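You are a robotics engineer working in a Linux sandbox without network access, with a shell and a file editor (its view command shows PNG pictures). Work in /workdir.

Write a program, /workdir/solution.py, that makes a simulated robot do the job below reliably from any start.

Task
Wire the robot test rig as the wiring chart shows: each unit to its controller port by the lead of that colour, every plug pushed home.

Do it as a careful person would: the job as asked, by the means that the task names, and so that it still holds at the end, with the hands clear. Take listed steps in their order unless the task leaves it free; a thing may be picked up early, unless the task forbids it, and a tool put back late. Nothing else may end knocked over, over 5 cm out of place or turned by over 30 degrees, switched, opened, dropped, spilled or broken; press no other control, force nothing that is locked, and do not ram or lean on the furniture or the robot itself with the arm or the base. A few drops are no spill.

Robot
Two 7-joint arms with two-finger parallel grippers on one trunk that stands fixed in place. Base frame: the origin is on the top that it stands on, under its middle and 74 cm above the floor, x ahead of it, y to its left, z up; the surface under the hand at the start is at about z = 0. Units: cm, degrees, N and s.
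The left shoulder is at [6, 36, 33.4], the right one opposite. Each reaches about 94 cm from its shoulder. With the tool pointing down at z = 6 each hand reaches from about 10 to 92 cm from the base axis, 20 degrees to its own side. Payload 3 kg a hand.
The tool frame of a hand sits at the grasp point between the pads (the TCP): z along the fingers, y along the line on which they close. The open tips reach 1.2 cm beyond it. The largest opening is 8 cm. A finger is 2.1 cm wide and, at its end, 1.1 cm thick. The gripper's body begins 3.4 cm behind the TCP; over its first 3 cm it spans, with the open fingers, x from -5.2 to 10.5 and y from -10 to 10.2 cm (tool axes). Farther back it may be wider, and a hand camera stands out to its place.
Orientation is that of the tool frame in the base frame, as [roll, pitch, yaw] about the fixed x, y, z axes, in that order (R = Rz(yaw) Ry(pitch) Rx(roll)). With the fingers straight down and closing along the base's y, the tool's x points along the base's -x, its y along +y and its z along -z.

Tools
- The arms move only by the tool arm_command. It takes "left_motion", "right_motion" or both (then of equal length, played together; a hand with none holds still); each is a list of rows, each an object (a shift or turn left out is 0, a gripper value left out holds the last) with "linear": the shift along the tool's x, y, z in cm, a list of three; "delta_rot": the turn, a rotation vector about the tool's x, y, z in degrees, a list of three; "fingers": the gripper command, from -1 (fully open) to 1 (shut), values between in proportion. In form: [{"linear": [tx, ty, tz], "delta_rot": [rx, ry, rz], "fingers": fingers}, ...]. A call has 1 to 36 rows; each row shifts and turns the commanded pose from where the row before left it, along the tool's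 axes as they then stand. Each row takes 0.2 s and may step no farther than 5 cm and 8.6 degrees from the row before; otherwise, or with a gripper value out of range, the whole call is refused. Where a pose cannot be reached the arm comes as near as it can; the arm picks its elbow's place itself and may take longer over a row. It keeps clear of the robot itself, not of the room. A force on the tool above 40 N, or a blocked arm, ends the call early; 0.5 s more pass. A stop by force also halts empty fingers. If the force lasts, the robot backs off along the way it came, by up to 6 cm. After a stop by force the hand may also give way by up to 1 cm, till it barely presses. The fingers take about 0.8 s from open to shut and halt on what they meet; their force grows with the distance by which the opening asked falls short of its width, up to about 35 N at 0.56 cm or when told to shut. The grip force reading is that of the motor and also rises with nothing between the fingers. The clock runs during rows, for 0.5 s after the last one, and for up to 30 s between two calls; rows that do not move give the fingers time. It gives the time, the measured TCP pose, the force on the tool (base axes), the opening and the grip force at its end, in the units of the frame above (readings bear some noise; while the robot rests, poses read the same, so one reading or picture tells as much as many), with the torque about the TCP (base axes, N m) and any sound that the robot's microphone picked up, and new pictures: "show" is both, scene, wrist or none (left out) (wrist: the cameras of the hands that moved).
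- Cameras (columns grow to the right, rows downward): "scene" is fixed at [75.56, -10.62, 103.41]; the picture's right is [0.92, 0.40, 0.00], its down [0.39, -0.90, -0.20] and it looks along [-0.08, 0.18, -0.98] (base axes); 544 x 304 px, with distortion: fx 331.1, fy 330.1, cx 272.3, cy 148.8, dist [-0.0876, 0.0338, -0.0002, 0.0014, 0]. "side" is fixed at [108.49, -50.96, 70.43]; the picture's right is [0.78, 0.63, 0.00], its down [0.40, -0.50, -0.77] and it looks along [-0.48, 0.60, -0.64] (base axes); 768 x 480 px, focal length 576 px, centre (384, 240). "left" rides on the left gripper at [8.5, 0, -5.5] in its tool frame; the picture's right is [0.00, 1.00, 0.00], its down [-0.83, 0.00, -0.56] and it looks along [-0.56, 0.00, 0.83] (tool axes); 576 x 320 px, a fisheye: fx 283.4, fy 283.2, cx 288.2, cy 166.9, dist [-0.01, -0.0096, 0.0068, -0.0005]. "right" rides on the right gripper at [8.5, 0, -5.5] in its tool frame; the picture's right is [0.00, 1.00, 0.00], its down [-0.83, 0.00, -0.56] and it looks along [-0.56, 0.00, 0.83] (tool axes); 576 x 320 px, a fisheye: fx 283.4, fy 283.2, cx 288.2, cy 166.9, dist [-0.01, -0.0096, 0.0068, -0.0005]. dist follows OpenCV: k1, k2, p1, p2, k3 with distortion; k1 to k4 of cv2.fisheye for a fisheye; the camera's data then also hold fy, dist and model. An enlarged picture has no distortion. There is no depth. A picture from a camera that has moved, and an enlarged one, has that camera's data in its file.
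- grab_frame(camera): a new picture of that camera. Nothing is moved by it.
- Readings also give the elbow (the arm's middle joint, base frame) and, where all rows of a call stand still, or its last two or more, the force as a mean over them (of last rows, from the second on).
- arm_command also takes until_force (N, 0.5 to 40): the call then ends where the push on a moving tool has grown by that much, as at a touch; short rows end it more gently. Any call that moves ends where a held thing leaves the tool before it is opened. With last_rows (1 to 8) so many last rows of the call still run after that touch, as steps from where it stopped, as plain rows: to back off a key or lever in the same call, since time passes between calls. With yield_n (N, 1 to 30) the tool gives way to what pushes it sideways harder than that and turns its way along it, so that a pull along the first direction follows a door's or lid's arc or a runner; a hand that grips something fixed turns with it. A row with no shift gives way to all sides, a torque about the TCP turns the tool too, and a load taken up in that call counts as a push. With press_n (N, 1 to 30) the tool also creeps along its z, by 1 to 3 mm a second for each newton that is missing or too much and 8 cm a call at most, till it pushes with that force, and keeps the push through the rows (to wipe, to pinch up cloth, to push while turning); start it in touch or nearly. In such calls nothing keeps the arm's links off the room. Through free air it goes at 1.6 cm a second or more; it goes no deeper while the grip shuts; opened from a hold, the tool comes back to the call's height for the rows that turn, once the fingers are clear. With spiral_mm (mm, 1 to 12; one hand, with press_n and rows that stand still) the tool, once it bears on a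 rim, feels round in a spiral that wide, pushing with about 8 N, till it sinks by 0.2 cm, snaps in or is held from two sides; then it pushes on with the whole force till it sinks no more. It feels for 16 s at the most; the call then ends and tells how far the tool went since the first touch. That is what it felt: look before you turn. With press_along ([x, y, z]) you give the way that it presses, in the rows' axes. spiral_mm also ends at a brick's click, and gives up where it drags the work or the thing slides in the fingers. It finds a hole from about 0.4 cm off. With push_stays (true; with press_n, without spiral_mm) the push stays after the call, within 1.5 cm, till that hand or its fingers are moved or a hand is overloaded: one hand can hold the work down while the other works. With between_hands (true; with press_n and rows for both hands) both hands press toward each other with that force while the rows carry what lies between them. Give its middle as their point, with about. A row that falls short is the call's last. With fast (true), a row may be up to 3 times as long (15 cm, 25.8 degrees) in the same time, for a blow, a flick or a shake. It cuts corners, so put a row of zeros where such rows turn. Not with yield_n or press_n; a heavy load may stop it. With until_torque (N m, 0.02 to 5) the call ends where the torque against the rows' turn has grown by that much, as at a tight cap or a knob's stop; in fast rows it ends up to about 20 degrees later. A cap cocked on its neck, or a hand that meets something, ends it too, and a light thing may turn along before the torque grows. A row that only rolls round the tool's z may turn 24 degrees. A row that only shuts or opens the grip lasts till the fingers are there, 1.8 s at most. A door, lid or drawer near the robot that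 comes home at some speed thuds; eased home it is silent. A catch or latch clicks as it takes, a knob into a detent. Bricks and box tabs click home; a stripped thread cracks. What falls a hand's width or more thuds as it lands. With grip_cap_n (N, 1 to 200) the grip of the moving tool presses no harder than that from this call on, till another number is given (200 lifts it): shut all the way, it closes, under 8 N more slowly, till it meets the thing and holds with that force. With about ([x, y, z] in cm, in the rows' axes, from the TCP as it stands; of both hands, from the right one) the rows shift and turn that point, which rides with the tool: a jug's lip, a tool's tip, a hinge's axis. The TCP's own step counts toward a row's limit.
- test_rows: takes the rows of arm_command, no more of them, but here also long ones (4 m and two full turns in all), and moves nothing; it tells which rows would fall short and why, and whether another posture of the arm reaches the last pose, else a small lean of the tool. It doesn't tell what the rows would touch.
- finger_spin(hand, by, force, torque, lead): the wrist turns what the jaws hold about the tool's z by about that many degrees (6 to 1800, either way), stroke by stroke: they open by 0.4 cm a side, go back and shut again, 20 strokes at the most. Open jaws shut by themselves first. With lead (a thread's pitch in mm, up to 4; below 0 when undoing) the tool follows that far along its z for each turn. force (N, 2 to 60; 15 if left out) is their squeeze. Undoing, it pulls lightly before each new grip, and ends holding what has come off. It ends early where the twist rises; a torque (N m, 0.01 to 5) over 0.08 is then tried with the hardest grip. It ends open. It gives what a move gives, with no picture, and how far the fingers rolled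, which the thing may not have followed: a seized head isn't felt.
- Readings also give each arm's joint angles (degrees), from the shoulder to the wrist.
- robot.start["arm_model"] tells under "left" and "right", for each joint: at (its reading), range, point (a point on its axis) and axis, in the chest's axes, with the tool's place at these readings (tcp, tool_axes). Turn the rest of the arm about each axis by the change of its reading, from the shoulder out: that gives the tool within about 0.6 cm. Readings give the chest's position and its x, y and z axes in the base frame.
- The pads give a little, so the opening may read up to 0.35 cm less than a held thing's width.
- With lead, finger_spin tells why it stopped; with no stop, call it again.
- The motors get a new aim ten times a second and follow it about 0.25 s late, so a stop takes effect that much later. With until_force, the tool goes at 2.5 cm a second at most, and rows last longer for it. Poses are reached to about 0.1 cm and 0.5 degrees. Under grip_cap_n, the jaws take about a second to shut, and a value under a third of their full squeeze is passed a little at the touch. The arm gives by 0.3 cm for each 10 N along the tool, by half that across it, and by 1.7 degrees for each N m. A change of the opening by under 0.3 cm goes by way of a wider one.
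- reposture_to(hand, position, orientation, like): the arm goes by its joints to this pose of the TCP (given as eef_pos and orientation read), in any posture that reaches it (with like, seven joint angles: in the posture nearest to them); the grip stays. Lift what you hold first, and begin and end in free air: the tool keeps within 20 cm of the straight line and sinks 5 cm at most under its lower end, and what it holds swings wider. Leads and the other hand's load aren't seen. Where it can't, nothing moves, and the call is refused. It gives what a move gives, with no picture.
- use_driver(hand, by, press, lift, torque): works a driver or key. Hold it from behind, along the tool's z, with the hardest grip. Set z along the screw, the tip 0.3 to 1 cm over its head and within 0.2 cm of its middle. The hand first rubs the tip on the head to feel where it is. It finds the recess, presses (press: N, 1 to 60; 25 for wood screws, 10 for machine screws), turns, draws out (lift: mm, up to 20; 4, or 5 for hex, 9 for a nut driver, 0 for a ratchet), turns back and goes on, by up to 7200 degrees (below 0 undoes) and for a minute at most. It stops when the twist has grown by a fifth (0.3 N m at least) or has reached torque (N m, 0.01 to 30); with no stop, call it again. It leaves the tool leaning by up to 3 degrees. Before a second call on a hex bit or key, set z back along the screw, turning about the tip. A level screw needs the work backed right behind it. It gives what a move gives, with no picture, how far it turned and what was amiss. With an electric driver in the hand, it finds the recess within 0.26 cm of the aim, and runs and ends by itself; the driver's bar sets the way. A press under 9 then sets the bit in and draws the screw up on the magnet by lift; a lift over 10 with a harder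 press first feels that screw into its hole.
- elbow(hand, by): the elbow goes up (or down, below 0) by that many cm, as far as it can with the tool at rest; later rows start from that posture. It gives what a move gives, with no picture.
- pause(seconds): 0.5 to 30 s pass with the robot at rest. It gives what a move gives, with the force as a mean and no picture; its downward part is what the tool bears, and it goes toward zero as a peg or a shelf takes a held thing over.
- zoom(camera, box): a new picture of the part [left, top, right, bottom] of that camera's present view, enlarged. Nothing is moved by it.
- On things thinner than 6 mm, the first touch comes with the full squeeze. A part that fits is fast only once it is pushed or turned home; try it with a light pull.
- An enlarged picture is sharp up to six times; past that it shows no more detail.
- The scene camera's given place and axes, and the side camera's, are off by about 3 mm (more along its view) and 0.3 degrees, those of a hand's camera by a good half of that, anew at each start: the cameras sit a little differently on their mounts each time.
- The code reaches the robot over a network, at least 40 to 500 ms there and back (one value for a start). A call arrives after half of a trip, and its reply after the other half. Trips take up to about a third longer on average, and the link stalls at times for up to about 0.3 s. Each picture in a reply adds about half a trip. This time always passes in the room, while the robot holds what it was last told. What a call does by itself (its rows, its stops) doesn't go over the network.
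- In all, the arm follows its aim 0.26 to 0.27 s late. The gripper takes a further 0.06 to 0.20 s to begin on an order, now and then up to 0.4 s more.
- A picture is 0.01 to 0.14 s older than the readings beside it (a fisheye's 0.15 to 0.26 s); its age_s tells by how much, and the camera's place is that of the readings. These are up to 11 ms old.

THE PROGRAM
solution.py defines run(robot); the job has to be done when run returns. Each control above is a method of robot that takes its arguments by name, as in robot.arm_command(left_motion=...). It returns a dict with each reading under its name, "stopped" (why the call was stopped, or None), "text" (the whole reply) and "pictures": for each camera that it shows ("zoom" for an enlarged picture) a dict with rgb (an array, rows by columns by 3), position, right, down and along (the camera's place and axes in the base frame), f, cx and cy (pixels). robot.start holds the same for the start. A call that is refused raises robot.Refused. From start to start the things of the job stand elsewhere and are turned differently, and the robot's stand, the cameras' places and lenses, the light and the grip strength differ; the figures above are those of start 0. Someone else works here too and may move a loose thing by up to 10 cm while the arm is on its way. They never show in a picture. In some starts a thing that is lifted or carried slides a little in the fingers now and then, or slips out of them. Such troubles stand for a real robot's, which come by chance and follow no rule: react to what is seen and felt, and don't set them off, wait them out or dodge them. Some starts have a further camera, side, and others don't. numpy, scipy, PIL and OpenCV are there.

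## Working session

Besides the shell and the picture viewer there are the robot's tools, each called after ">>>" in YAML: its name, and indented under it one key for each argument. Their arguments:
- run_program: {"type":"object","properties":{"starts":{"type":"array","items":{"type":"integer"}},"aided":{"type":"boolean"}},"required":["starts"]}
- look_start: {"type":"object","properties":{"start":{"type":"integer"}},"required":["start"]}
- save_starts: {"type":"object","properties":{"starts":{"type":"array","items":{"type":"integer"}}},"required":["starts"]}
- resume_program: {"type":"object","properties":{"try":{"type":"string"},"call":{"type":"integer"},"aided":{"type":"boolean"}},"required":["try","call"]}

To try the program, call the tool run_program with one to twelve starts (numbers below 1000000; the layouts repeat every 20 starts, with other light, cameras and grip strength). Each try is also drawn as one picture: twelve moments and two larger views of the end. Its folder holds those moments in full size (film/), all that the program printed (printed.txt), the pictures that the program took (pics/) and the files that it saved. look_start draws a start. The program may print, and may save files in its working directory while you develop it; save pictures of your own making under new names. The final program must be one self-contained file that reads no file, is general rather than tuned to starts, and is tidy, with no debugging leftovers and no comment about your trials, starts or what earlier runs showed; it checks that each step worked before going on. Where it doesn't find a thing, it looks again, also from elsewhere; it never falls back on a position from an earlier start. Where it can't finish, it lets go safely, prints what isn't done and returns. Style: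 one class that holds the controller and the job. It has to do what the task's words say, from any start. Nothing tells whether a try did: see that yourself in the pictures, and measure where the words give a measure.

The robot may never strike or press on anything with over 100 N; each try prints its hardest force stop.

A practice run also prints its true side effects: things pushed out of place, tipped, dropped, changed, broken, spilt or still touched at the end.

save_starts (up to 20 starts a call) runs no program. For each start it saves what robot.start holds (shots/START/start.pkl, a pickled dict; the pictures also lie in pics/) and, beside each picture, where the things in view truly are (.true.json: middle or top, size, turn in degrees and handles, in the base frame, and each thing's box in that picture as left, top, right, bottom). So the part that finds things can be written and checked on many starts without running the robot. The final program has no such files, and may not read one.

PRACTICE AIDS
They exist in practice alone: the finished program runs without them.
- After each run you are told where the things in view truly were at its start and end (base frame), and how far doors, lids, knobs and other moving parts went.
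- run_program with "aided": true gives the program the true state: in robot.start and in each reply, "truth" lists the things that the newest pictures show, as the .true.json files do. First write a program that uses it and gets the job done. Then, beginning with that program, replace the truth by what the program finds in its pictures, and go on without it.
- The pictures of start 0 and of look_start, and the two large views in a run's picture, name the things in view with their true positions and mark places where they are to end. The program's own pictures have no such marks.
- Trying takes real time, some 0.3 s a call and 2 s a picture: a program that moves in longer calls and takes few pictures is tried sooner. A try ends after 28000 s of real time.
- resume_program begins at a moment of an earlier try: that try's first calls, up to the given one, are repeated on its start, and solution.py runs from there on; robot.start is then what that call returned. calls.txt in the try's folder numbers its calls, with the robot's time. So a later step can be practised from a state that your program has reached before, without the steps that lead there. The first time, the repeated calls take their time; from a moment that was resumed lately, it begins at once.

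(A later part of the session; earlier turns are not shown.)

```bash
cd /workdir; cat src/40_leads.py src/50_handle.py
```

```text
    # ------------------------------------------------------------------ the leads on the table

    @staticmethod
    def colour_shares(tint):
        """For each lead colour, how fully each pixel has it; tint is its hue less the table's."""
        def distance(colour, least, most):
            hue = np.array(HUES[colour], np.float32)
            amount = np.clip(tint[..., :2] @ hue / (hue @ hue), least, most)
            return np.linalg.norm(tint[..., :2] - amount[..., None] * hue, axis=-1)

        plain = distance("white", -0.3, 1.1)
        distances = {colour: distance(colour, 0.85, 2.0) for colour in COLOURS if colour != "white"}
        nearest = np.min(list(distances.values()), 0)
        share = np.clip(0.5 + 1.5 * (plain - nearest) / (plain + nearest), 0, 1) * (tint[..., 2] > -1.4)
        shares = {colour: share * (distances[colour] == nearest) for colour in distances}
        shares["white"] = np.clip(tint[..., 0] / HUES["white"][0] * 2 - 0.5, 0, 1) * (plain < 0.15) * (tint[..., 2] > -0.7)
        return shares

    def draw_map(self, views):
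        """For each colour, where on the table the views show it; each place from its nearest view."""
        points = self.grid([*MAP_CORNER, 0.45], [CELL, 0, 0], np.arange(MAP_SHAPE[0]),
                           [0, CELL, 0], np.arange(MAP_SHAPE[1]))
        layers = {colour: np.zeros(MAP_SHAPE, np.float32) for colour in COLOURS}
        nearest = np.full(MAP_SHAPE, np.inf)
        for view in views:
            rgb = self.sample(view, points)
            seen = cv2.erode(rgb.any(-1).astype(np.uint8), np.ones((3, 3))) > 0
            table = seen & (points[..., 0] < TABLE_EDGE)
            tint = self.hue(rgb)
            tint -= np.median(tint[table], 0)
            shares = self.colour_shares(tint)
            coloured = cv2.dilate(sum(shares[colour] for colour in COLOURS if colour != "white"), np.ones((3, 3)))
            # White is told from glare on the table by being bluer and lighter than its surroundings.
            shares["white"] = 1 - coloured
            for measure, least, span in ((tint[..., 0], 0.08, 0.1), (np.log(rgb[..., 2] + 8), 0.03, 0.1)):
                measure = np.where(table & (coloured < 0.3), measure - np.median(measure[table]), 0)
                local = cv2.medianBlur(np.clip(128 + 100 * measure, 0, 255).astype(np.uint8), 45) / 100 - 1.28
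                shares["white"] *= np.clip((measure - local - least) / span, 0, 1)
            distance = np.linalg.norm(points - view["eye"], axis=-1)
            better = seen & (distance < nearest)
            nearest[better] = distance[better]
            for colour, share in shares.items():
                layers[colour][better] = share[better]
        return layers

    @staticmethod
    def at(layer, points):
        cells = np.moveaxis((points[..., :2] - MAP_CORNER) / CELL, -1, 0)
        return map_coordinates(layer, cells, order=1)

    def around(self, places, along, across):
        """The points that lie so far along and across each of the places [x, y, heading]."""
        places = np.asarray(places, float)
        ahead = np.exp(1j * np.radians(places[..., 2:3]))
        points = places[..., 0:1] + 1j * places[..., 1:2] + ahead * np.add.outer(along, 1j * np.array(across)).ravel()
        return np.stack([points.real, points.imag], -1)

    def find_plugs(self, layers, colour):
        """The places [x, y, heading] of the loose plugs of a colour, the clearest first."""
        own = cv2.GaussianBlur(layers[colour], (0, 0), 0.8)
        shown = np.maximum(own, 0.45 * cv2.dilate(self.foreign(layers, colour), np.ones((3, 3))))

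        def likeness(places):
            def mean(layer, along, across):
                return self.at(layer, self.around(places, along, across)).mean(-1)
            body = np.arange(0.15, 2.5, 0.2)
            tail = np.min([mean(shown, [s], np.array([-0.2, -0.1, 0, 0.1, 0.2]) * (s - 3)) for s in (4.2, 5.0)], 0)
            return (1.5 * mean(shown, body, [-0.52, -0.4, 0, 0.4, 0.52]) + 0.3 * mean(shown, np.arange(2.7, 4.2, 0.2), [-0.1, 0.1])
                    - 0.35 * mean(own, body, [-0.8, 0.8]) - 0.35 * mean(own, [-0.2, -0.4], [-0.5, -0.2, 0.2, 0.5])
                    - 0.3 * mean(own, [3.1, 3.4, 3.7], [-0.6, 0.6]) - 0.5 * np.maximum(1 - 8 * tail, 0)) / 1.8

        thick = cv2.filter2D(own, -1, self.ring(0, 0.65, CELL))
        thick[int(TABLE_EDGE / CELL):] = 0
        plugs = []
        for cell in np.argwhere((thick == maximum_filter(thick, 9)) & (thick > 0.5))[:200]:
            x, y = MAP_CORNER + cell * CELL
            places = np.array([[x - s * np.cos(a), y - s * np.sin(a), np.degrees(a)]
                               for a in np.radians(np.arange(-180, 180, 10)) for s in (0.65, 1.25, 1.85)])
            scores = likeness(places)
            if scores.max() > 0.45:
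                place = places[scores.argmax()]
                fit = minimize(lambda p: -likeness(p), place, method="Nelder-Mead", options={
                    "initial_simplex": place + np.vstack([np.zeros(3), np.diag([0.2, 0.2, 6])]), "xatol": 0.05, "fatol": 0.002})
                plugs.append((-fit.fun, fit.x))
        found = []
        for score, place in sorted(plugs, key=lambda plug: -plug[0]):
            middle = self.around(place, [1.25], [0])
            seated = any(np.linalg.norm(middle - [0, SOCKET_Y[socket]]) < 2.2 and place[0] < 0.6 for socket in self.plugged)
            apart = all(np.linalg.norm(middle - self.around(other, [1.25], [0])) > 1.1 for other in found)
            if score > 0.6 and apart and not seated:
                found.append(place)
        return found

    def trace(self, layers, colour, plug):
        """Follows a plug's cable: places [x, y, heading] every half centimetre from the plug's front."""
        own = cv2.GaussianBlur(layers[colour], (0, 0), 1.2)
        shown = np.maximum(own, 0.4 * cv2.dilate(self.foreign(layers, colour), np.ones((3, 3))))
        turns = np.arange(-21, 22, 3.5)
        paths = np.column_stack([self.around(plug, np.arange(0, 3.6, 0.5), [0]), np.full(8, plug[2])])[None]
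        scores = np.zeros(1)
        for _ in range(int(CABLE_LENGTH * 2)):
            ends = paths[:, None, -1] + np.outer(turns, [0, 0, 1])
            steps = self.around(ends, [0.25, 0.5], [0])
            ends[..., :2] = steps[..., 1, :]
            totals = (scores[:, None] + self.at(shown, steps).mean(-1) - 0.25 * (turns / 15) ** 2).ravel()
            order = np.argsort(-totals)
            ends = ends.reshape(-1, 3)
            _, first = np.unique(np.round(ends[order] / [0.15, 0.15, 7]), axis=0, return_index=True)
            keep = order[np.sort(first)[:150]]
            paths, scores = np.concatenate([paths[keep // len(turns)], ends[keep, None]], 1), totals[keep]
        support = np.cumsum(self.at(shown, paths[0]) - 0.3)
        return paths[0][:max(support.argmax() + 1, 8)]

    def stretch(self, layers, colour, anchor):
        """The course of a lead whose plugs are hidden, from its visible end farther from anchor."""
        own = cv2.GaussianBlur(layers[colour], (0, 0), 2.0)
        own[:int(6 / CELL)] = own[int((TABLE_EDGE - 1) / CELL):] = 0
        seed = MAP_CORNER + CELL * np.array(np.unravel_index(own.argmax(), own.shape))
        places = np.array([[*seed, heading] for heading in range(0, 180, 10)])
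        place = places[self.at(own, self.around(places, np.arange(-2, 2.1, 0.5), [0])).sum(-1).argmax()]
        courses = []
        for _ in range(3):
            place = place + [0, 0, 180]
            courses.append(self.trace(layers, colour, place - 3.5 * self.bearing(place[2])))
            place = courses[-1][-1]
        if len(courses[-1]) < 20:
            raise Trouble(f"the {colour} lead is not in sight")
        return max(courses[1:], key=lambda course: np.linalg.norm(course[0, :2] - anchor))

    def survey(self, attempt=0):
        """Maps the table with both hands' cameras; from another place at each attempt."""
        x, y = ((19, 20), (15, 23), (21, 17), (16, 30))[attempt % 4]
        poses = {hand: [x, y * SIDE[hand], 30, 0, -12] for hand in HANDS}
        for hand in HANDS:
            if SIDE[hand] * self.pose(hand)[1] < 10:
                self.move({hand: poses[hand]}, opening=8)
        self.move(poses, opening=8, settle=2)
        return self.draw_map([self.zoom(hand, (125, 0, 451, 240)) for hand in HANDS])

    def fit_plug(self, view, front, axes, spans):
        """The place and pitch of a plug near front, by its edges; its cable runs along axes' x.

        spans tells how far to search along, across and above it (cm) and in pitch (degrees).
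        Gives the plug's front, its pitch and how well the edges show.
        """
        image = cv2.GaussianBlur(np.log(view["rgb"].astype(np.float32) + 12), (0, 0), 1.2)
        eye = (view["eye"] - front) @ axes
        roll = np.arctan2(eye[1], eye[2])
        rims = ((0.0, 0.65, np.linspace(-45, 45, 19)), (2.5, 0.65, np.r_[-130:-79:7, 81:131:7]),
                (3.6, 0.28, np.r_[-130:-79:25, 80:131:25]))
        edges = [(s, r, a) for s, r, angles in rims for a in angles]
        edges += [(s, 0.4 - 0.15 * (s - 2.8), a) for s in np.linspace(3.25, 3.55, 3) for a in (-90, 90)]
        s, radius, angle = np.transpose(edges)
        outward = np.column_stack([0 * s, np.sin(np.radians(angle) + roll), np.cos(np.radians(angle) + roll)])
        model = np.outer(s, [1, 0, 0]) + radius[:, None] * outward
        normals = self.project(view, front + (model + 0.01 * outward) @ axes.T) - self.project(view, front + model @ axes.T)
        normals /= np.linalg.norm(normals, axis=1, keepdims=True)

        def sharpness(trials, width):
            pitch = Rotation.from_euler("y", trials[:, 3:], degrees=True).as_matrix()
            points = trials[:, None, :3] + [1.5, 0, 0] + (model - [1.5, 0, 0]) @ pitch.transpose(0, 2, 1)
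            pixels = self.project(view, front + points @ axes.T)
            inner, outer = (cv2.remap(image, (pixels + side * width * normals).astype(np.float32), None, cv2.INTER_LINEAR)
                            for side in (-1, 1))
            return np.tanh(np.linalg.norm(outer - inner, axis=-1) / 0.5).mean(1)

        scale = view["f"] / np.linalg.norm(eye)
        best, spans = np.zeros((1, 4)), np.array(spans, float)
        for shrink, count, keep in ((1, 30000, 40), (0.15, 20000, 20), (0.05, 10000, 5), (0.02, 5000, 1)):
            trials = best[self.chance.integers(len(best), size=count)] + self.chance.uniform(-1, 1, (count, 4)) * spans * shrink
            scores = sharpness(trials, max(1.5, 0.05 * scale * shrink ** 0.5))
            best = trials[np.argsort(-scores)[:keep]]
        shift, pitch = best[0, :3], best[0, 3]
        shift = shift + 1.5 * np.array([1 - np.cos(np.radians(pitch)), 0, np.sin(np.radians(pitch))])
        return front + axes @ shift, pitch, scores.max()


    # ------------------------------------------------------------------ gripping and letting go

    @staticmethod
    def other(hand):
        return HANDS[1 - HANDS.index(hand)]

    def grip_poses(self, hand, places, tilt, along=GRIP_ALONG):
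        """The poses that grip what lies on the table so far along each place [x, y, heading]."""
        places = np.atleast_2d(places)
        return np.column_stack([self.around(places, [along], [0])[:, 0], np.full(len(places), GRIP_Z + 0.0145 * tilt),
                                self.unwrap(hand, places[:, 2]), np.full(len(places), tilt)])

    @staticmethod
    def foreign(layers, colour):
        return np.max([layers[other] for other in COLOURS if other != colour], 0)

    def clutter(self, layers, places, along, inner, opening):
        """How much cable (cm2) lies where the fingers would come down and close around each place."""
        taken = np.max(list(layers.values()), 0)
        across = np.arange(inner, opening / 2 + 1.5, CELL)
        points = self.around(places, along + np.arange(-1.5, 1.25, CELL), np.r_[-across, across])
        return np.clip(2 * self.at(taken, points) - 0.6, 0, 1).sum(-1) * CELL ** 2

    def is_clear(self, layers, colour, plug):
        """Whether a plug can be gripped without another lead's cable."""
        body = self.around(plug, np.arange(0.3, 2.8, CELL), np.arange(-0.4, 0.5, CELL))
        covered = (self.at(self.foreign(layers, colour), body) > 0.6).sum()
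        return covered < 8 and self.clutter(layers, plug, GRIP_ALONG, 0.95, PLUG_OPENING) < 0.15

    def look_closely(self, hand, place):
        """Takes the hand over a place on the table and maps what lies around it."""
        pose = self.grip_poses(hand, place, 0, along=0.5)[0] + 12 * RISE
        self.make_way(hand)
        self.move({hand: [pose + 7 * RISE, pose]}, opening=8)
        return self.draw_map([self.zoom(hand, (188, 10, 388, 210))])

    def refind_plug(self, layers, colour, plug):
        """A plug's place in a close map."""
        near = [found for found in self.find_plugs(layers, colour) if np.linalg.norm(found[:2] - plug[:2]) < 2]
        if not near:
            raise Trouble("the plug is no longer there")
        found = min(near, key=lambda found: np.linalg.norm(found[:2] - plug[:2]))
        return found + 0.25 * self.bearing(found[2])

    def refind_cable(self, layers, colour, place):
        """The place on a cable in a close map that lies beside the given one."""
        own = cv2.GaussianBlur(layers[colour], (0, 0), 1.5)
        offsets = np.arange(-1.8, 1.81, 0.05)
        places = np.column_stack([self.around(place, [0], offsets), np.full(len(offsets), place[2])])
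        shown = self.at(own, self.around(places, np.arange(-0.8, 0.9, 0.2), [0])).mean(-1)
        if shown.max() < 0.35:
            raise Trouble("the cable is no longer there")
        return places[np.argmax(shown - 0.15 * abs(offsets))]

    def grip(self, hand, pose, opening, widths):
        """Comes down gently around something and takes hold of it."""
        self.move({hand: pose + 6 * RISE}, opening=opening)
        self.settle_at(hand, pose + 1.8 * RISE)
        for above, step in ((0.4, 0.35), (0.0, 0.1)):
            sink = self.here(hand)[0][2] - pose[2] - above
            touched = self.move({hand: self.pose(hand) - sink * RISE}, step=step, touch=True, until_force=4)
            if touched:
                break
        if self.here(hand)[0][2] > pose[2] + 0.5:
            raise Trouble("the fingers came down on something")
        if touched or self.here(hand)[0][2] < pose[2] - 0.05:
            self.move({hand: self.pose(hand) + 0.1 * RISE})
        self.shut(hand, widths)

    def shut(self, hand, widths):
        """Shuts the fingers on something whose width has to lie within widths."""
        self.move({hand: self.pose(hand)}, opening=0)
        if not widths[0] < self.reading[hand + "_width"] < widths[1]:
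            raise Trouble("the grip missed")

    def carry(self, hand, way):
        """Takes what is held through the waypoints, and gives up where the lead catches."""
        self.move({hand: way}, step=2.5, until_force=5)

    def let_go(self, hand):
        """Opens the fingers a little and draws the hand back along them; wide open if they catch."""
        self.move({hand: self.pose(hand)}, opening=PLUG_OPENING, touch=True)
        pose = self.pose(hand)
        back = np.array([*self.bearing(pose[3])[:2] * np.tan(np.radians(pose[4])), 1, 0, 0])
        top = pose + 3 * back + max(8 - pose[2], 1) * RISE
        if self.move({hand: [pose + back * [1.2, 1.2, 0.6, 0, 0], pose + 3 * back, top]}, step=1.5, touch=True, until_force=5):
            self.move({hand: self.pose(hand)}, opening=8, touch=True)
            self.move({hand: top}, step=1.5, touch=True, until_force=8)

    def set_down(self, hand):
        """Lowers what a hand holds to the table, off the rig; a lead that hangs free is drawn out."""
        def go(x, y, z):
            self.move({hand: [x, y, z, *self.pose(hand)[3:]]}, step=1.0, touch=True, until_force=5)

        x, y, z = self.pose(hand)[:3]
        go(np.clip(x, 9, 27), y, z)
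        if z > LEG:
            go(22, y - np.copysign(LEG, y), 3)
        go(*self.pose(hand)[:2], 2.4)

    def recover(self):
        """Lays down whatever a hand holds and takes it up from the table."""
        for hand in HANDS:
            with suppress(Trouble):
                if 0.1 < self.reading[hand + "_width"] < 1.5:
                    self.set_down(hand)
            with suppress(Trouble):
                if self.pose(hand)[2] < 11:
                    self.let_go(hand)

    # ------------------------------------------------------------------ plugging in

    @staticmethod
    def mouth(socket):
        return np.array([0, SOCKET_Y[socket], SOCKET_Z])

    @staticmethod
    def socket_pose(socket, out, tilt):
        return np.array([out + GRIP_ALONG, SOCKET_Y[socket], SOCKET_Z + 0.87, 0, tilt])

    def serves(self, hand, socket, tilt):
        return self.fits(hand, [self.socket_pose(socket, 0.2, tilt), self.socket_pose(socket, 5, tilt)]).all()

    def nearer_first(self, socket):
        return HANDS[::1 if self.origin[1] + SOCKET_Y[socket] > 0 else -1]

    def inserter(self, plug, socket):
        """The hand and tilt with which a plug can be taken to its socket, or None."""
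        for hand in self.nearer_first(socket):
            for tilt in (17, 21):
                pose = self.grip_poses(hand, plug, tilt)[0]
                if self.serves(hand, socket, tilt) and self.fits(hand, pose).all() and abs(pose[3]) < 170:
                    return hand, tilt
        return None

    def insertable(self, plugs, socket):
        """For each place of a plug, whether it could be taken to its socket even if it lay a little off."""
        result = np.zeros(len(plugs), bool)
        for hand in HANDS:
            if self.serves(hand, socket, 21):
                result |= np.all([self.fits(hand, self.grip_poses(hand, plugs + [x, 0, turn * SIDE[hand]], 17))
                                  for x, turn in ((1.5, -15), (-1.5, 0))], 0)
        return result

    def held_plug(self, hand):
        """How the plug sits in the hand: its front from the TCP, in axes that lie level, and its pitch."""
        position, axes = self.here(hand)
        level = Rotation.from_euler("z", np.arctan2(axes[1, 0], axes[0, 0])).as_matrix()
        view = self.zoom(hand, (228, 200, 348, 320))
        front, pitch, sharpness = self.fit_plug(view, position + level @ [-GRIP_ALONG, 0, -0.95], level, (1.0, 0.2, 0.8, 15))
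        if sharpness < 0.4:
            raise Trouble("the plug is not seen in the hand")
        return (front - position) @ level * [1, 0, 1], pitch

    def plug_in(self, colour, plug, socket):
        """Takes a plug from the table and pushes it home; tells whether it could be taken."""
        choice = self.inserter(plug, socket)
        if not choice:
            return False
        hand, tilt = choice
        layers = self.look_closely(hand, plug)
        plug = self.refind_plug(layers, colour, plug)
        pose = self.grip_poses(hand, plug, tilt)[0]
        if not (self.is_clear(layers, colour, plug) and self.fits(hand, pose).all()):
            return False
        self.grip(hand, pose, PLUG_OPENING, PLUG_WIDTHS)
        raised = pose + (CARRY_Z - pose[2]) * RISE
        before = self.socket_pose(socket, 4.5, tilt)
        above = before + (CARRY_Z - before[2]) * RISE
        midway = (raised + 2 * above) / 3
        midway[0] = 8
        self.carry(hand, [raised, midway, above, before + RISE])
        self.push_home(hand, colour, socket)
        return True

    def push_home(self, hand, colour, socket):
        """Aims the held plug at its socket, presses until it snaps in and lets go."""
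        for force in PRESS_FORCES:
            offset, pitch = self.held_plug(hand)
            pose = self.pose(hand)
            tilt = np.clip(pose[4] - pitch, 15, 30) if abs(pitch) > 4 else max(pose[4], 16)
            offset = Rotation.from_euler("y", tilt - pose[4], degrees=True).apply(offset)
            home = np.array([*(self.mouth(socket) - offset), 0, tilt])
            self.settle_at(hand, home + (PIN[colour] + 0.6) * OUT)
            if self.press(hand, socket, force, spiral_mm=4) and self.is_fast(hand):
                self.plugged.add(socket)
                self.let_go(hand)
                return
            position, axes = self.here(hand)
            if (position + axes @ FINGER_CORNER)[0] < 0.1:
                # The fingertips met the rig before the plug was home.
                self.let_go(hand)
                if self.seat(colour, socket, self.gap(colour, socket)):
                    return
                break
            self.move({hand: self.pose(hand) + 2.5 * OUT}, step=0.3)
            self.move({hand: home + 4.5 * OUT + 0.6 * RISE})
        raise Trouble("the plug did not go in")

    def press(self, hand, socket, force, **options):
        """Presses the held plug into the socket before it; tells whether it was heard to snap in."""
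        position, axes = self.here(hand)
        self.move({hand: self.pose(hand)}, touch=True, press_n=force, press_along=(-axes[0]).tolist(),
                  about=((self.mouth(socket) - position) @ axes).tolist(), **options)
        return "snap" in self.reading["text"]

    def is_fast(self, hand):
        """Whether the held plug withstands a light pull."""
        self.move({hand: self.pose(hand) + 0.4 * OUT}, step=0.04, touch=True, until_force=3)
        return "force on the tool changed" in (self.reading["stopped"] or "")

    def gap(self, colour, socket):
        """How far a plug stands out of its socket, or None if it is not seen there from any side."""
        mouth = self.mouth(socket)
        hand = self.nearer_first(socket)[0]
        self.make_way(hand)
        ground = self.grid([1.5, mouth[1], 0], [1, 0, 0], np.arange(0, 3, 0.2), [0, 1, 0], np.arange(-4, 4, 0.2))
        for heading in (0, 30, -30):
            pose = [*(mouth + [1.3, 0, 10.2] + 1.7 * self.bearing(heading)), heading, 0]
            self.move({hand: pose}, opening=8, settle=2)
            view = self.zoom(hand, (228, 110, 348, 230))
            front, _, sharpness = self.fit_plug(view, mouth + [0.5, 0, 0], np.eye(3), (0.9, 0.2, 0.03, 3))
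            body = self.grid(front + 0.6 * UP, [1, 0, 0], np.arange(0.5, 2.4, 0.1), [0, 1, 0], np.arange(-0.3, 0.4, 0.1))
            tint = self.hue(self.sample(view, body)) - np.median(self.hue(self.sample(view, ground)), (0, 1))
            share = self.colour_shares(tint)[colour].mean()
            if sharpness > 0.55 and share > 0.5:
                return front[0]
        return None

    def seat(self, colour, socket, gap):
        """Grips a plug that stands out of its socket by gap and pushes it on; tells whether it is home."""
        hand = self.nearer_first(socket)[0]
        self.make_way(hand)
        self.plugged.discard(socket)
        for force in PRESS_FORCES:
            if gap is None:
                return False
            pose = self.socket_pose(socket, max(gap, 0) + 0.1, 17 if self.serves(hand, socket, 17) else 21)
            self.move({hand: pose + 9 * RISE})
            self.grip(hand, pose, PLUG_OPENING, PLUG_WIDTHS)
            self.press(hand, socket, force, settle=10)
            fast = self.is_fast(hand)
            self.let_go(hand)
            gap = self.gap(colour, socket)
            if fast and gap is not None and gap < 0.2:
                self.plugged.add(socket)
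                return True
        return False
```

```bash
cd /workdir; cat src/55_lay.py src/60_job.py src/70_run.py; cat build.sh; cat src/dev.py src/x2.py src/x7.py
```

```text
    # ------------------------------------------------------------------ laying a lead out
    # A plan is its cost, about the centimetres by which it falls short of the ideal, and the
    # arguments for lay. Without a plan the cost is infinite.

    @staticmethod
    def room(layer):
        """How far each place on the map is from anything in a layer."""
        return distance_transform_edt(layer < 0.5) * CELL

    def space(self, room, plugs):
        return self.at(room, self.around(plugs, [0.7, 2.7], [0])).min(-1)

    def bend(self, cable):
        """Where a loose lead's bend lies, also if its course is not seen that far."""
        if len(cable) > BEND:
            return cable[BEND, :2]
        return self.around(cable[0], [LEG], [0])[0]

    @staticmethod
    def strain(bends, socket):
        """How far a lead's bend has to move when one plug goes to this socket."""
        return abs(np.linalg.norm(bends[..., :2] - [0, SOCKET_Y[socket]], axis=-1) - LEG)

    def grips(self, layers, colour, cable, indices, costs):
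        """For each hand and way round, the best of these places on a course: (cost, hand, index, pose)."""
        costs, indices = costs[indices < len(cable)], indices[indices < len(cable)]
        if not len(indices):
            return
        places = cable[indices]
        crowd = self.clutter(layers, places, 0, 0.55, CABLE_OPENING)
        crowd += 0.3 * (self.at(layers[colour], self.around(places, [-0.8, -0.4, 0, 0.4, 0.8], [0])) < 0.4).sum(-1)
        crowd[indices < 8] = 0 if self.is_clear(layers, colour, cable[0]) else 5
        costs = costs + 40 * crowd + 20 * np.maximum(places[:, 0] - TABLE_EDGE + 0.5, 0) + self.chance.uniform(0, 0.5, len(costs))
        for hand in HANDS:
            for flip in (0, 180):
                poses = self.grip_poses(hand, places + [0, 0, flip], 0, 0)
                total = np.where(self.fits(hand, poses), costs + 0.005 * abs(poses[:, 3]), np.inf)
                if total.min() < np.inf:
                    yield total.min(), hand, indices[total.argmin()], poses[total.argmin()]

    def laying_way(self, start, end, heading, hanging, trailing):
        """Waypoints that lift a lead by what hangs, then draw what trails out along heading to end."""
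        ahead = np.r_[self.bearing(heading), 0, 0]
        behind = end - 1.1 * trailing * ahead
        lifted = start + (hanging + 3) * RISE
        lifted[0] -= np.clip(start[0] - 23, 0, hanging / 2)
        return np.array([start + 3 * RISE, lifted, behind + (hanging + 3) * RISE, behind + (trailing + 2) * RISE,
                         behind + 0.62 * trailing * (ahead + RISE) + 2 * RISE, end + 2 * RISE, end + 0.9 * RISE])

    def lay(self, hand, colour, cable, index, way):
        """Grips a lead at a place on its course, takes it through the waypoints and lets go."""
        pose = way[0] - 3 * RISE
        layers = self.look_closely(hand, pose[[0, 1, 3]])
        if index < 8:
            plug = self.refind_plug(layers, colour, cable[0])
            pose[:2] = self.around(plug, [index / 2], [0])[0]
            pose[3] += self.wrap(plug[2] - cable[0, 2])
            self.grip(hand, pose, PLUG_OPENING, PLUG_WIDTHS)
        else:
            pose[:2] = self.refind_cable(layers, colour, cable[index])[:2]
            self.grip(hand, pose, CABLE_OPENING, CABLE_WIDTHS)
        self.carry(hand, way[:-1])
        self.move({hand: way[-1]}, step=0.5, touch=True, until_force=4)
        self.let_go(hand)

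    def layouts(self, layers, colour):
        """Places [x, y, heading] for a lead's bend: how crowded it would lie, and how ill for its sockets.

        The bend is to lie before one socket, and both plugs free on the table before the other:
        then one plug can be put in while the second stays where it is.
        """
        room = self.room(self.foreign(layers, colour))
        parts = []
        for side, (first, second) in ((-1, self.wiring[colour]), (1, self.wiring[colour][::-1])):
            bends = np.stack(np.meshgrid(np.arange(17, 27, 1.5), np.arange(-36, 36.1, 1.5),
                                         side * np.arange(50, 96, 15.0)), -1).reshape(-1, 3)
            bends[:, :2] += self.chance.uniform(-0.7, 0.7, 2)
            crowding, misfit = np.maximum(3 - self.at(room, bends), 0), self.strain(bends, first)
            for socket, across in ((first, side * HALF_SPREAD), (second, -side * HALF_SPREAD)):
                plugs = np.column_stack([self.around(bends, [-LEG], [across])[:, 0], bends[:, 2]])
                crowding += (3 * np.maximum(4.5 - self.space(room, plugs), 0) + 0.4 * np.maximum(16 - plugs[:, 0], 0)
                             + 5 * np.maximum(plugs[:, 0] - 27, 0) + np.maximum(abs(plugs[:, 1]) - 37, 0))
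                misfit += (15 * ~self.insertable(plugs, socket)
                           + 0.6 * np.maximum(np.hypot(plugs[:, 0], plugs[:, 1] - SOCKET_Y[first]) - 29, 0))
            parts.append((bends, crowding, misfit))
        return map(np.concatenate, zip(*parts))

    def can_lay(self, hand, bends, turn):
        """Whether a hand that is turned so far from a lead's axis can draw it out to each of the bends."""
        ends = self.grip_poses(hand, bends + [0, 0, turn], 0, 0)
        behind = np.column_stack([self.around(bends, [-1.1 * LEG], [0])[:, 0], ends[:, 2:] + [LEG + 3, 0, 0]])
        return self.fits(hand, ends) & self.fits(hand, behind)

    def plan_layout(self, layers, colour, cable):
        """Plans to lift a loose lead by its bend and to lay it along the rig.

        Where only the other hand could lay it well, the lead is laid within that hand's reach.
        """
        goals, crowding, misfit = self.layouts(layers, colour)
        costs = {}
        for hand in HANDS:
            other = self.other(hand)
            ideal = np.min(crowding + misfit, initial=np.inf,
                           where=self.can_lay(other, goals, 90) | self.can_lay(other, goals, -90))
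            shared = self.fits(other, self.grip_poses(other, goals * [1, 1, 0] + [4, 0, 90 * SIDE[other]], 0, 0))
            costs[hand] = crowding + np.minimum(misfit, np.where(shared, ideal + 8 + 0.05 * misfit, np.inf))
        offsets = np.arange(-6, 7)
        tails = (cable[0, :2] + cable[-1, :2]) / 2 if len(cable) > 64 else cable[0, :2]
        best = (np.inf, None)
        for cost, hand, index, start in self.grips(layers, colour, cable, BEND + offsets, 0.12 * offsets ** 2):
            turn = self.wrap(start[3] - np.degrees(np.arctan2(*(cable[index, :2] - tails)[::-1])))
            turn = np.copysign(np.clip(abs(turn), 60, 120), turn)
            total = np.where(self.can_lay(hand, goals, turn), cost + costs[hand], np.inf)
            if cost < 14 and total.min() < best[0]:
                goal = goals[total.argmin()]
                end = self.grip_poses(hand, goal + [0, 0, turn], 0, 0)[0]
                best = (total.min(), (hand, colour, cable, index, self.laying_way(start, end, goal[2], LEG + 0.5, LEG)))
        return best

    def plan_move(self, layers, colour, cable, goals, costs, grip_cost, lift):
        """Plans to grip a lead near one plug and to take that plug to the best of the goals.

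        grip_cost is the cost for each centimetre between the plug and the grip. With lift, the
        plug is carried; without, it slides over the table.
        """
        indices = np.r_[3, 10:36]
        turns = self.wrap(goals[:, 2] - cable[0, 2])
        best = (np.inf, None)
        for cost, hand, index, start in self.grips(layers, colour, cable, indices, grip_cost * indices / 2):
            offset = complex(*(cable[index, :2] - cable[0, :2])) * np.exp(1j * np.radians(turns))
            ends = np.tile(start, (len(goals), 1))
            ends[:, :2] = goals[:, :2] + np.column_stack([offset.real, offset.imag])
            ends[:, 3] += turns
            total = np.where(self.fits(hand, ends) & (ends[:, 0] < TABLE_EDGE - 2), cost + costs, np.inf)
            if total.min() < best[0]:
                hanging = min(index / 2 + 1, 10) if lift else 1.5
                way = self.laying_way(start, ends[total.argmin()], goals[total.argmin(), 2], hanging, max(hanging - 2, 0))
                best = (total.min(), (hand, colour, cable, index, way))
        return best

    def plan_pull(self, layers, colour, cable):
        """Plans to slide a loose lead to where its bend lies free and within reach."""
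        shifts = np.stack(np.meshgrid(np.arange(-16, 11, 1.0), np.arange(-12, 13, 2.0), [0.0]), -1).reshape(-1, 3)
        goals, bends = cable[0] + shifts, self.bend(cable) + shifts[:, :2]
        travel = np.linalg.norm(shifts, axis=1)
        costs = (0.2 * travel + 3 * np.maximum(5 - travel, 0) + 2 * np.maximum(bends[:, 0] - 22, 0) + np.maximum(17 - bends[:, 0], 0)
                 + 2 * np.maximum(3 - self.at(self.room(self.foreign(layers, colour)), bends), 0)
                 + 10 * np.maximum(3 - goals[:, 0], 0) + 10 * np.maximum(goals[:, 0] - 27, 0) + np.maximum(abs(bends[:, 1]) - 36, 0))
        return self.plan_move(layers, colour, cable, goals, costs, -0.5, False)

    def plug_costs(self, layers, colour, cable, goals, socket):
        """How ill a plug would lie at each of the goals for being taken to its socket."""
        cells = np.round((cable[:30, 1::-1] - MAP_CORNER[::-1]) / CELL).astype(np.int32)
        rest = cv2.polylines(layers[colour].copy(), [cells], False, 0.0, 15)
        space = self.space(self.room(np.maximum(self.foreign(layers, colour), rest)), goals)
        travel = np.linalg.norm(goals[:, :2] - cable[0, :2], axis=1)
        return (8 * np.maximum(3.8 - space, 0) + np.maximum(6.5 - space, 0) + 40 * ~self.insertable(goals, socket)
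                + 0.2 * travel + 2 * np.maximum(3 - travel, 0) + 0.4 * np.maximum(15 - goals[:, 0], 0)
                + 10 * np.maximum(goals[:, 0] - 27, 0))

    def plan_swing(self, layers, colour, cable, socket):
        """Plans to swing one leg of a loose lead about the bend, till its plug lies free."""
        turns = np.arange(-20, 50, 2.0) * (1 if socket == self.wiring[colour][0] else -1)
        bend = self.bend(cable)
        legs = complex(*(cable[0, :2] - bend)) * np.exp(1j * np.radians(turns))
        goals = np.column_stack([bend[0] + legs.real, bend[1] + legs.imag, cable[0, 2] + turns])
        return self.plan_move(layers, colour, cable, goals, self.plug_costs(layers, colour, cable, goals, socket), 0.3, False)

    def plan_shift(self, layers, colour, cable, socket, anchor):
        """Plans to lay a lead's loose plug free and within reach, while the other stays seated at anchor."""
        goals = np.stack(np.meshgrid(np.arange(6, 26.1, 1.0), np.arange(-40, 40.1, 1.0), [-20.0, 0.0, 20.0]), -1).reshape(-1, 3)
        goals[:, :2] += self.chance.uniform(-0.5, 0.5, 2)
        goals = goals[abs(np.linalg.norm(goals[:, :2] - anchor, axis=1) - 21) < 11]
        costs = 0.1 * abs(goals[:, 2]) + 0.4 * abs(goals[:, 1] - SOCKET_Y[socket])
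        # Left alone, the lead lies as two straight legs that meet away from the rig.
        toward = anchor - goals[:, :2]
        spread = np.arccos(np.linalg.norm(toward, axis=1) / (2 * LEG)) * (1 if socket == self.wiring[colour][1] else -1)
        goals[:, 2] += np.degrees(np.arctan2(toward[:, 1], toward[:, 0]) + spread)
        cost, plan = self.plan_move(layers, colour, cable, goals, costs + self.plug_costs(layers, colour, cable, goals, socket), 1.2, True)
        if plan:
            index, way = plan[3:]
            self.keep_slack(way[1:], np.array([PLUG_LENGTH, anchor[1], SOCKET_Z]), CABLE_LENGTH - index / 2 - 0.5)
        return cost, plan

    @staticmethod
    def keep_slack(way, anchor, length):
        """Draws waypoints toward an anchor where they are farther from it than length."""
        offsets = way[:, :2] - anchor[:2]
        allowed = np.sqrt(length ** 2 - (way[:, 2] - anchor[2]) ** 2)
        way[:, :2] = anchor[:2] + offsets * np.minimum(allowed / np.linalg.norm(offsets, axis=1), 1)[:, None]

    # ------------------------------------------------------------------ the job

    def open_sockets(self, colour):
        return [socket for socket in self.wiring[colour] if socket not in self.plugged]

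    def courses(self, layers, colour):
        """A lead's course from each of its loose plugs that is in sight."""
        plugs = self.find_plugs(layers, colour)[:len(self.open_sockets(colour))]
        return [self.trace(layers, colour, plug) for plug in plugs]

    def crossings(self, layers, colour, cable):
        """Roughly how often other loose leads lie over a lead."""
        above = [layers[other] for other in COLOURS if other != colour and self.open_sockets(other)]
        points = self.around(cable[2:], np.arange(0, 0.5, CELL), [0])
        hidden = self.at(np.max(above + [0 * layers[colour]], 0), points) - self.at(layers[colour], points)
        return np.clip(2 * hidden, 0, 1).sum() * CELL / 0.4

    def next_lead(self, layers, colours):
        """The lead that lies on top and can best be laid out."""
        def cost(colour):
            cables = self.courses(layers, colour)
            if not cables:
                return 60 + 3 * self.rounds[colour]
            cable = max(cables, key=len)
            laying = self.plan_layout(layers, colour, cable)[0] if len(self.open_sockets(colour)) == 2 else -10
            return min(laying, 30) + 12 * min(self.crossings(layers, colour, cable), 2) + 3 * self.rounds[colour]
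        return min(colours, key=cost)

    def ends(self, colour, cables):
        """The two courses of a loose lead with their sockets, in the order in which they go in.

        The ends keep their sides, so that the lead is not twisted, and the plug on the side to
        which the bend points goes first.
        """
        ends = list(zip(sorted(cables, key=lambda cable: cable[0, 2] - cable[-1, 2]), self.wiring[colour]))
        return ends[::-1] if sum(self.bearing(cable[0, 2])[1] for cable in cables) > 0 else ends

    def is_laid_out(self, colour, ends):
        """Whether a loose lead lies fit for its first plug to go in; the less is asked the longer it takes."""
        (first, socket), (second, other) = ends
        possible = (self.inserter(first[0], socket) and abs(self.wrap(first[0, 2])) < 135
                    and self.strain(self.bend(first), socket) < 2 + 2 * self.rounds[colour])
        orderly = self.inserter(second[0], other) and abs(self.wrap(first[0, 2] - second[0, 2])) < 70
        return possible and (orderly or self.rounds[colour] > 5)

    def begin_lead(self, layers, colour):
        """Puts in the first plug of a loose lead; gives a plan instead where it has to be moved first."""
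        cables = self.courses(layers, colour)
        ends = self.ends(colour, cables)
        if len(ends) == 2 and self.is_laid_out(colour, ends):
            crowded = [(cable, socket) for cable, socket in ends if not self.is_clear(layers, colour, cable[0])]
            first, socket = ends[0]
            if self.is_clear(layers, colour, first[0]) and self.plug_in(colour, first[0], socket):
                return None
            cost, plan = min((self.plan_swing(layers, colour, *end) for end in crowded or ends), key=lambda plan: plan[0])
            if cost < 16 and self.rounds[colour] % 4:
                return plan
        cables = cables or [self.stretch(layers, colour, np.zeros(2))]
        cost, plan = self.plan_layout(layers, colour, max(cables, key=len))
        if not plan:
            cost, plan = min((self.plan_pull(layers, colour, cable) for cable in cables), key=lambda plan: plan[0])
        if not plan:
            raise Trouble(f"the {colour} lead cannot be gripped")
        return plan

    def finish_lead(self, layers, colour, socket):
        """Puts in the second plug of a lead; gives a plan instead where it has to be moved first."""
        cables = self.courses(layers, colour)
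        if cables and self.is_clear(layers, colour, cables[0][0]) and self.plug_in(colour, cables[0][0], socket):
            return None
        anchor = np.array([0, SOCKET_Y[sum(self.wiring[colour]) - socket]])
        cost, plan = self.plan_shift(layers, colour, cables[0] if cables else self.stretch(layers, colour, anchor), socket, anchor)
        if not plan:
            raise Trouble(f"the {colour} lead cannot be gripped")
        return plan

    def adopt(self, layers, colour):
        """Pushes home a plug that is seen to stand in its socket but is not yet known to be fast."""
        for socket in self.open_sockets(colour):
            front = self.around([0, SOCKET_Y[socket], 0], np.arange(0.2, 3, CELL), np.arange(-2, 2.05, CELL))
            if self.at(layers[colour], front).mean() > 0.02 and self.seat(colour, socket, self.gap(colour, socket)):
                return True
        return False

    def all_home(self):
        """Looks at every plug once more, and pushes on those that stand out farther than the rest."""
        colours = {socket: colour for colour, sockets in self.wiring.items() for socket in sockets}
        gaps = {socket: self.gap(colours[socket], socket) for socket in sorted(colours)}
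        self.plugged = {socket for socket in gaps if gaps[socket] is not None}
        if len(self.plugged) < len(gaps):
            return False
        allowed = min(np.median(list(gaps.values())), 0.05) + 0.1
        return all([self.seat(colours[socket], socket, gap) for socket, gap in gaps.items() if gap > allowed])

    def advance(self, attempt):
        """Looks at the table anew and does the next step on one lead."""
        layers = self.survey(attempt)
        colours = [colour for colour in COLOURS if self.open_sockets(colour)]
        if self.lead not in colours or self.rounds[self.lead] % 7 == 0:
            self.lead = self.next_lead(layers, colours)
        self.rounds[self.lead] += 1
        if self.adopt(layers, self.lead):
            return
        sockets = self.open_sockets(self.lead)
        if len(sockets) == 2:
            plan = self.begin_lead(layers, self.lead)
        else:
            plan = self.finish_lead(layers, self.lead, sockets[0])
        if plan:
            self.lay(*plan)

    def wire(self):
        """Works through the leads until all plugs are seen to be home, or the rounds are used up."""
        setbacks = 0
        for _ in range(MOST_ROUNDS):
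            try:
                if len(self.plugged) < len(SOCKET_Y):
                    self.advance(setbacks)
                elif self.all_home():
                    return
                setbacks = 0
            except Trouble:
                setbacks += 1
                self.recover()

    def withdraw(self):
        """Takes both hands up and clear of the rig."""
        self.recover()
        with suppress(Trouble):
            self.move({hand: [self.pose(hand) + max(20 - self.pose(hand)[2], 0) * RISE, self.rest(hand)]
                       for hand in HANDS}, opening=8)

    def report(self):
        missing = [f"the {colour} lead's plug in {SOCKET_NAMES[socket]}"
                   for colour in self.wiring for socket in self.open_sockets(colour)]
        print("Not done: " + ", ".join(missing) if missing else "All twelve plugs are home.")

    def run(self):
        try:
            self.find_rig()
            self.read_chart()
        except Trouble as trouble:
            print(f"Nothing is wired: {trouble}.")
            return
        try:
            self.wire()
        finally:
            self.withdraw()
            self.report()


def run(robot):
    RigWiring(robot).run()
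#!/bin/bash
# ./build.sh [devfile...]
cd /workdir
cat src/[0-9]*.py > solution.py
for f in "$@"; do cat src/$f >> solution.py; done
python3 -m py_compile solution.py && wc -l solution.py


# ---- dev logging
import pickle, time, traceback
LOG = open('log.txt', 'w')
np.set_printoptions(precision=2, suppress=True, linewidth=200)
def say(*a): print(*a, file=LOG, flush=True)
class Spy:
    def __init__(s, r): s._r = r; s.start = r.start; s.Refused = r.Refused; s.n = 0; s.job = None; s.truth = r.start.get('truth'); s.views = {}
    def __getattr__(s, name):
        f = getattr(s._r, name)
        def call(**k):
            s.n += 1
            try: out = f(**k)
            except s.Refused as e:
                say(f'#{s.n} {name} REFUSED {e}'); raise
            j = s.job
            if out.get('truth'): s.truth = out['truth']
            if name in ('zoom', 'grab_frame'):
                s.views[s.n] = dict(hand=k['camera'], truth=out.get('truth'), origin=j.origin.copy(), axes=j.axes.copy(), mount={h: m.copy() for h, m in j.mount.items()}, frames={h: j.measured_frame(h) for h in HANDS}, by=[f.name for f in traceback.extract_stack()[-5:-1]], plugged=set(j.plugged))
                pickle.dump(s.views, open('views.pkl', 'wb'))
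                say(f'#{s.n} {name} {k}')
            elif name == 'test_rows': pass
            else:
                t = f'#{s.n} t={out["time_s"]:.0f}'
                for h in HANDS:
                    if h + '_motion' in k or k.get('hand') == h:
                        p, R = j.to_rig((np.array(out[h + '_eef_pos']), Rotation.from_euler('xyz', out[h + '_orientation'], degrees=True).as_matrix()))
                        e = Rotation.from_matrix(R).as_euler('ZYX', degrees=True)
                        t += f' {h[0]}{len(k.get(h + "_motion", []))} {np.array([*p, *e[:2]])} err{np.array(out[h + "_eef_pos"]) - j.aim[h][0]} F{out[h + "_force"]} w{out[h + "_width"]}'
                        if QS: t += f' q{np.round(out[h + "_joint angles"]).astype(int)} el{np.round(out[h + "_elbow"]).astype(int)}'
                o = {a: b for a, b in k.items() if 'motion' not in a}
                o.pop('press_along', None)
                if 'press_n' in k:
                    h = 'left' if 'left_motion' in k else 'right'
                    p, R = j.to_rig((np.array(out[h + '_eef_pos']), Rotation.from_euler('xyz', out[h + '_orientation'], degrees=True).as_matrix()))
                    say('pressed', np.round([(p + R @ FINGER_CORNER)[0], 0], 2), 'snap' in out['text'])
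                say(t, o or '', 'STOP ' + out['stopped'].split(';')[0][11:] if out['stopped'] else '', *[x for x in out['text'].split('\n') if 'heard' in x or 'first touch' in x])
            return out
        return call
QS = False
def make(robot):
    spy = Spy(robot); job = RigWiring(spy); spy.job = job
    return spy, job
PAL = dict(red=(0,0,220), yellow=(0,200,230), green=(0,170,0), blue=(230,80,0), purple=(170,0,150), white=(255,255,255))
NSAVE = [0]
def save(j, L, cable=(), way=()):
    im = np.full(MAP_SHAPE + (3,), 90, np.float32)
    for c in L: im += L[c][..., None] * (np.array(PAL[c]) - im)
    im = im.astype(np.uint8)
    px = lambda p: tuple(((np.array(p[:2]) - MAP_CORNER) / CELL)[::-1].round().astype(int).tolist())
    for p in cable: cv2.circle(im, px(p), 0, (0, 0, 0), -1)
    if len(cable): cv2.circle(im, px(cable[0]), 9, (255, 255, 0), 2)
    for a, b in zip(way[:-1], way[1:]): cv2.line(im, px(a), px(b), (255, 128, 255), 1)
    if len(way): cv2.circle(im, px(way[-1]), 4, (255, 128, 255), -1)
    for i, y in enumerate(SOCKET_Y): cv2.circle(im, px([0, y]), 4, (0, 255, 0) if i in j.plugged else (0, 0, 0), -1)
    NSAVE[0] += 1
    cv2.putText(im, f'{NSAVE[0]} #{j.robot.n}', (5, 30), 0, 1, (255, 0, 255), 2)
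    cv2.imwrite(f'map{NSAVE[0]:02d}.png', im[:360, 60:980])
    pickle.dump(dict(layers={c: (v * 255).astype(np.uint8) for c, v in L.items()}, plugged=set(j.plugged), origin=j.origin, axes=j.axes, mount=j.mount, wiring=j.wiring), open(f'map{NSAVE[0]:02d}.pkl', 'wb'))

import sys
def hook(name, before=None, after=None):
    f = getattr(RigWiring, name)
    def g(self, *a, **k):
        caller = sys._getframe(1).f_code.co_name
        if before: before(self, caller, *a)
        r = f(self, *a, **k)
        if after: after(self, caller, r, *a)
        return r
    setattr(RigWiring, name, g)
LAST = {}
def _begin(j, caller, L, c, *s):
    cs = j.courses(L, c); LAST['L'] = L
    say('==', c, *(['second', s[0]] if s else []), *[x[0] for x in cs]); save(j, L, *cs[:1])
hook('begin_lead', _begin); hook('finish_lead', _begin)
for nm in ('layout', 'pull', 'swing', 'shift'):
    hook('plan_' + nm, after=lambda j, caller, r, L, c, *a, nm=nm: say('cost' if caller == 'cost' else 'note SHIFT', nm, c if caller == 'cost' else '', round(min(r[0], 999), 1)))
def _lay(j, caller, h, c, cable, i, way):
    say('note SHIFT', h, i / 2, way[-1][[0, 1, 3]]); NSAVE[0] -= 1; save(j, LAST['L'], cable, way)
hook('lay', _lay)
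hook('held_plug', after=lambda j, caller, r, h: say('held', r[0], round(r[1], 1)))
hook('fit_plug', after=lambda j, caller, r, *a: LAST.update(sharp=r[2]))
hook('gap', after=lambda j, caller, r, c, s: say('note', s, c[0], r if r is None else round(r, 2), round(LAST['sharp'], 2)))
hook('seat', after=lambda j, caller, r, *a: say('TROUBLE seat', caller, *a, r))
hook('recover', lambda j, caller: caller == 'wire' and say('TROUBLE', sys.exc_info()[1]))
hook('all_home', after=lambda j, caller, r: save(j, j.survey()))

def run(robot):
    spy, j = make(robot)
    try:
        j.run()
    except Exception:
        say(traceback.format_exc()); print(traceback.format_exc()[-300:])
    print('plugged', len(j.plugged), 'maps', NSAVE[0])

QS = True
def run(robot):
    spy, j = make(robot)
    j.find_rig(); j.read_chart()
    for _ in range(7):
        try: j.advance(0)
        except Trouble as t: say('TROUBLE', t); j.recover()
```

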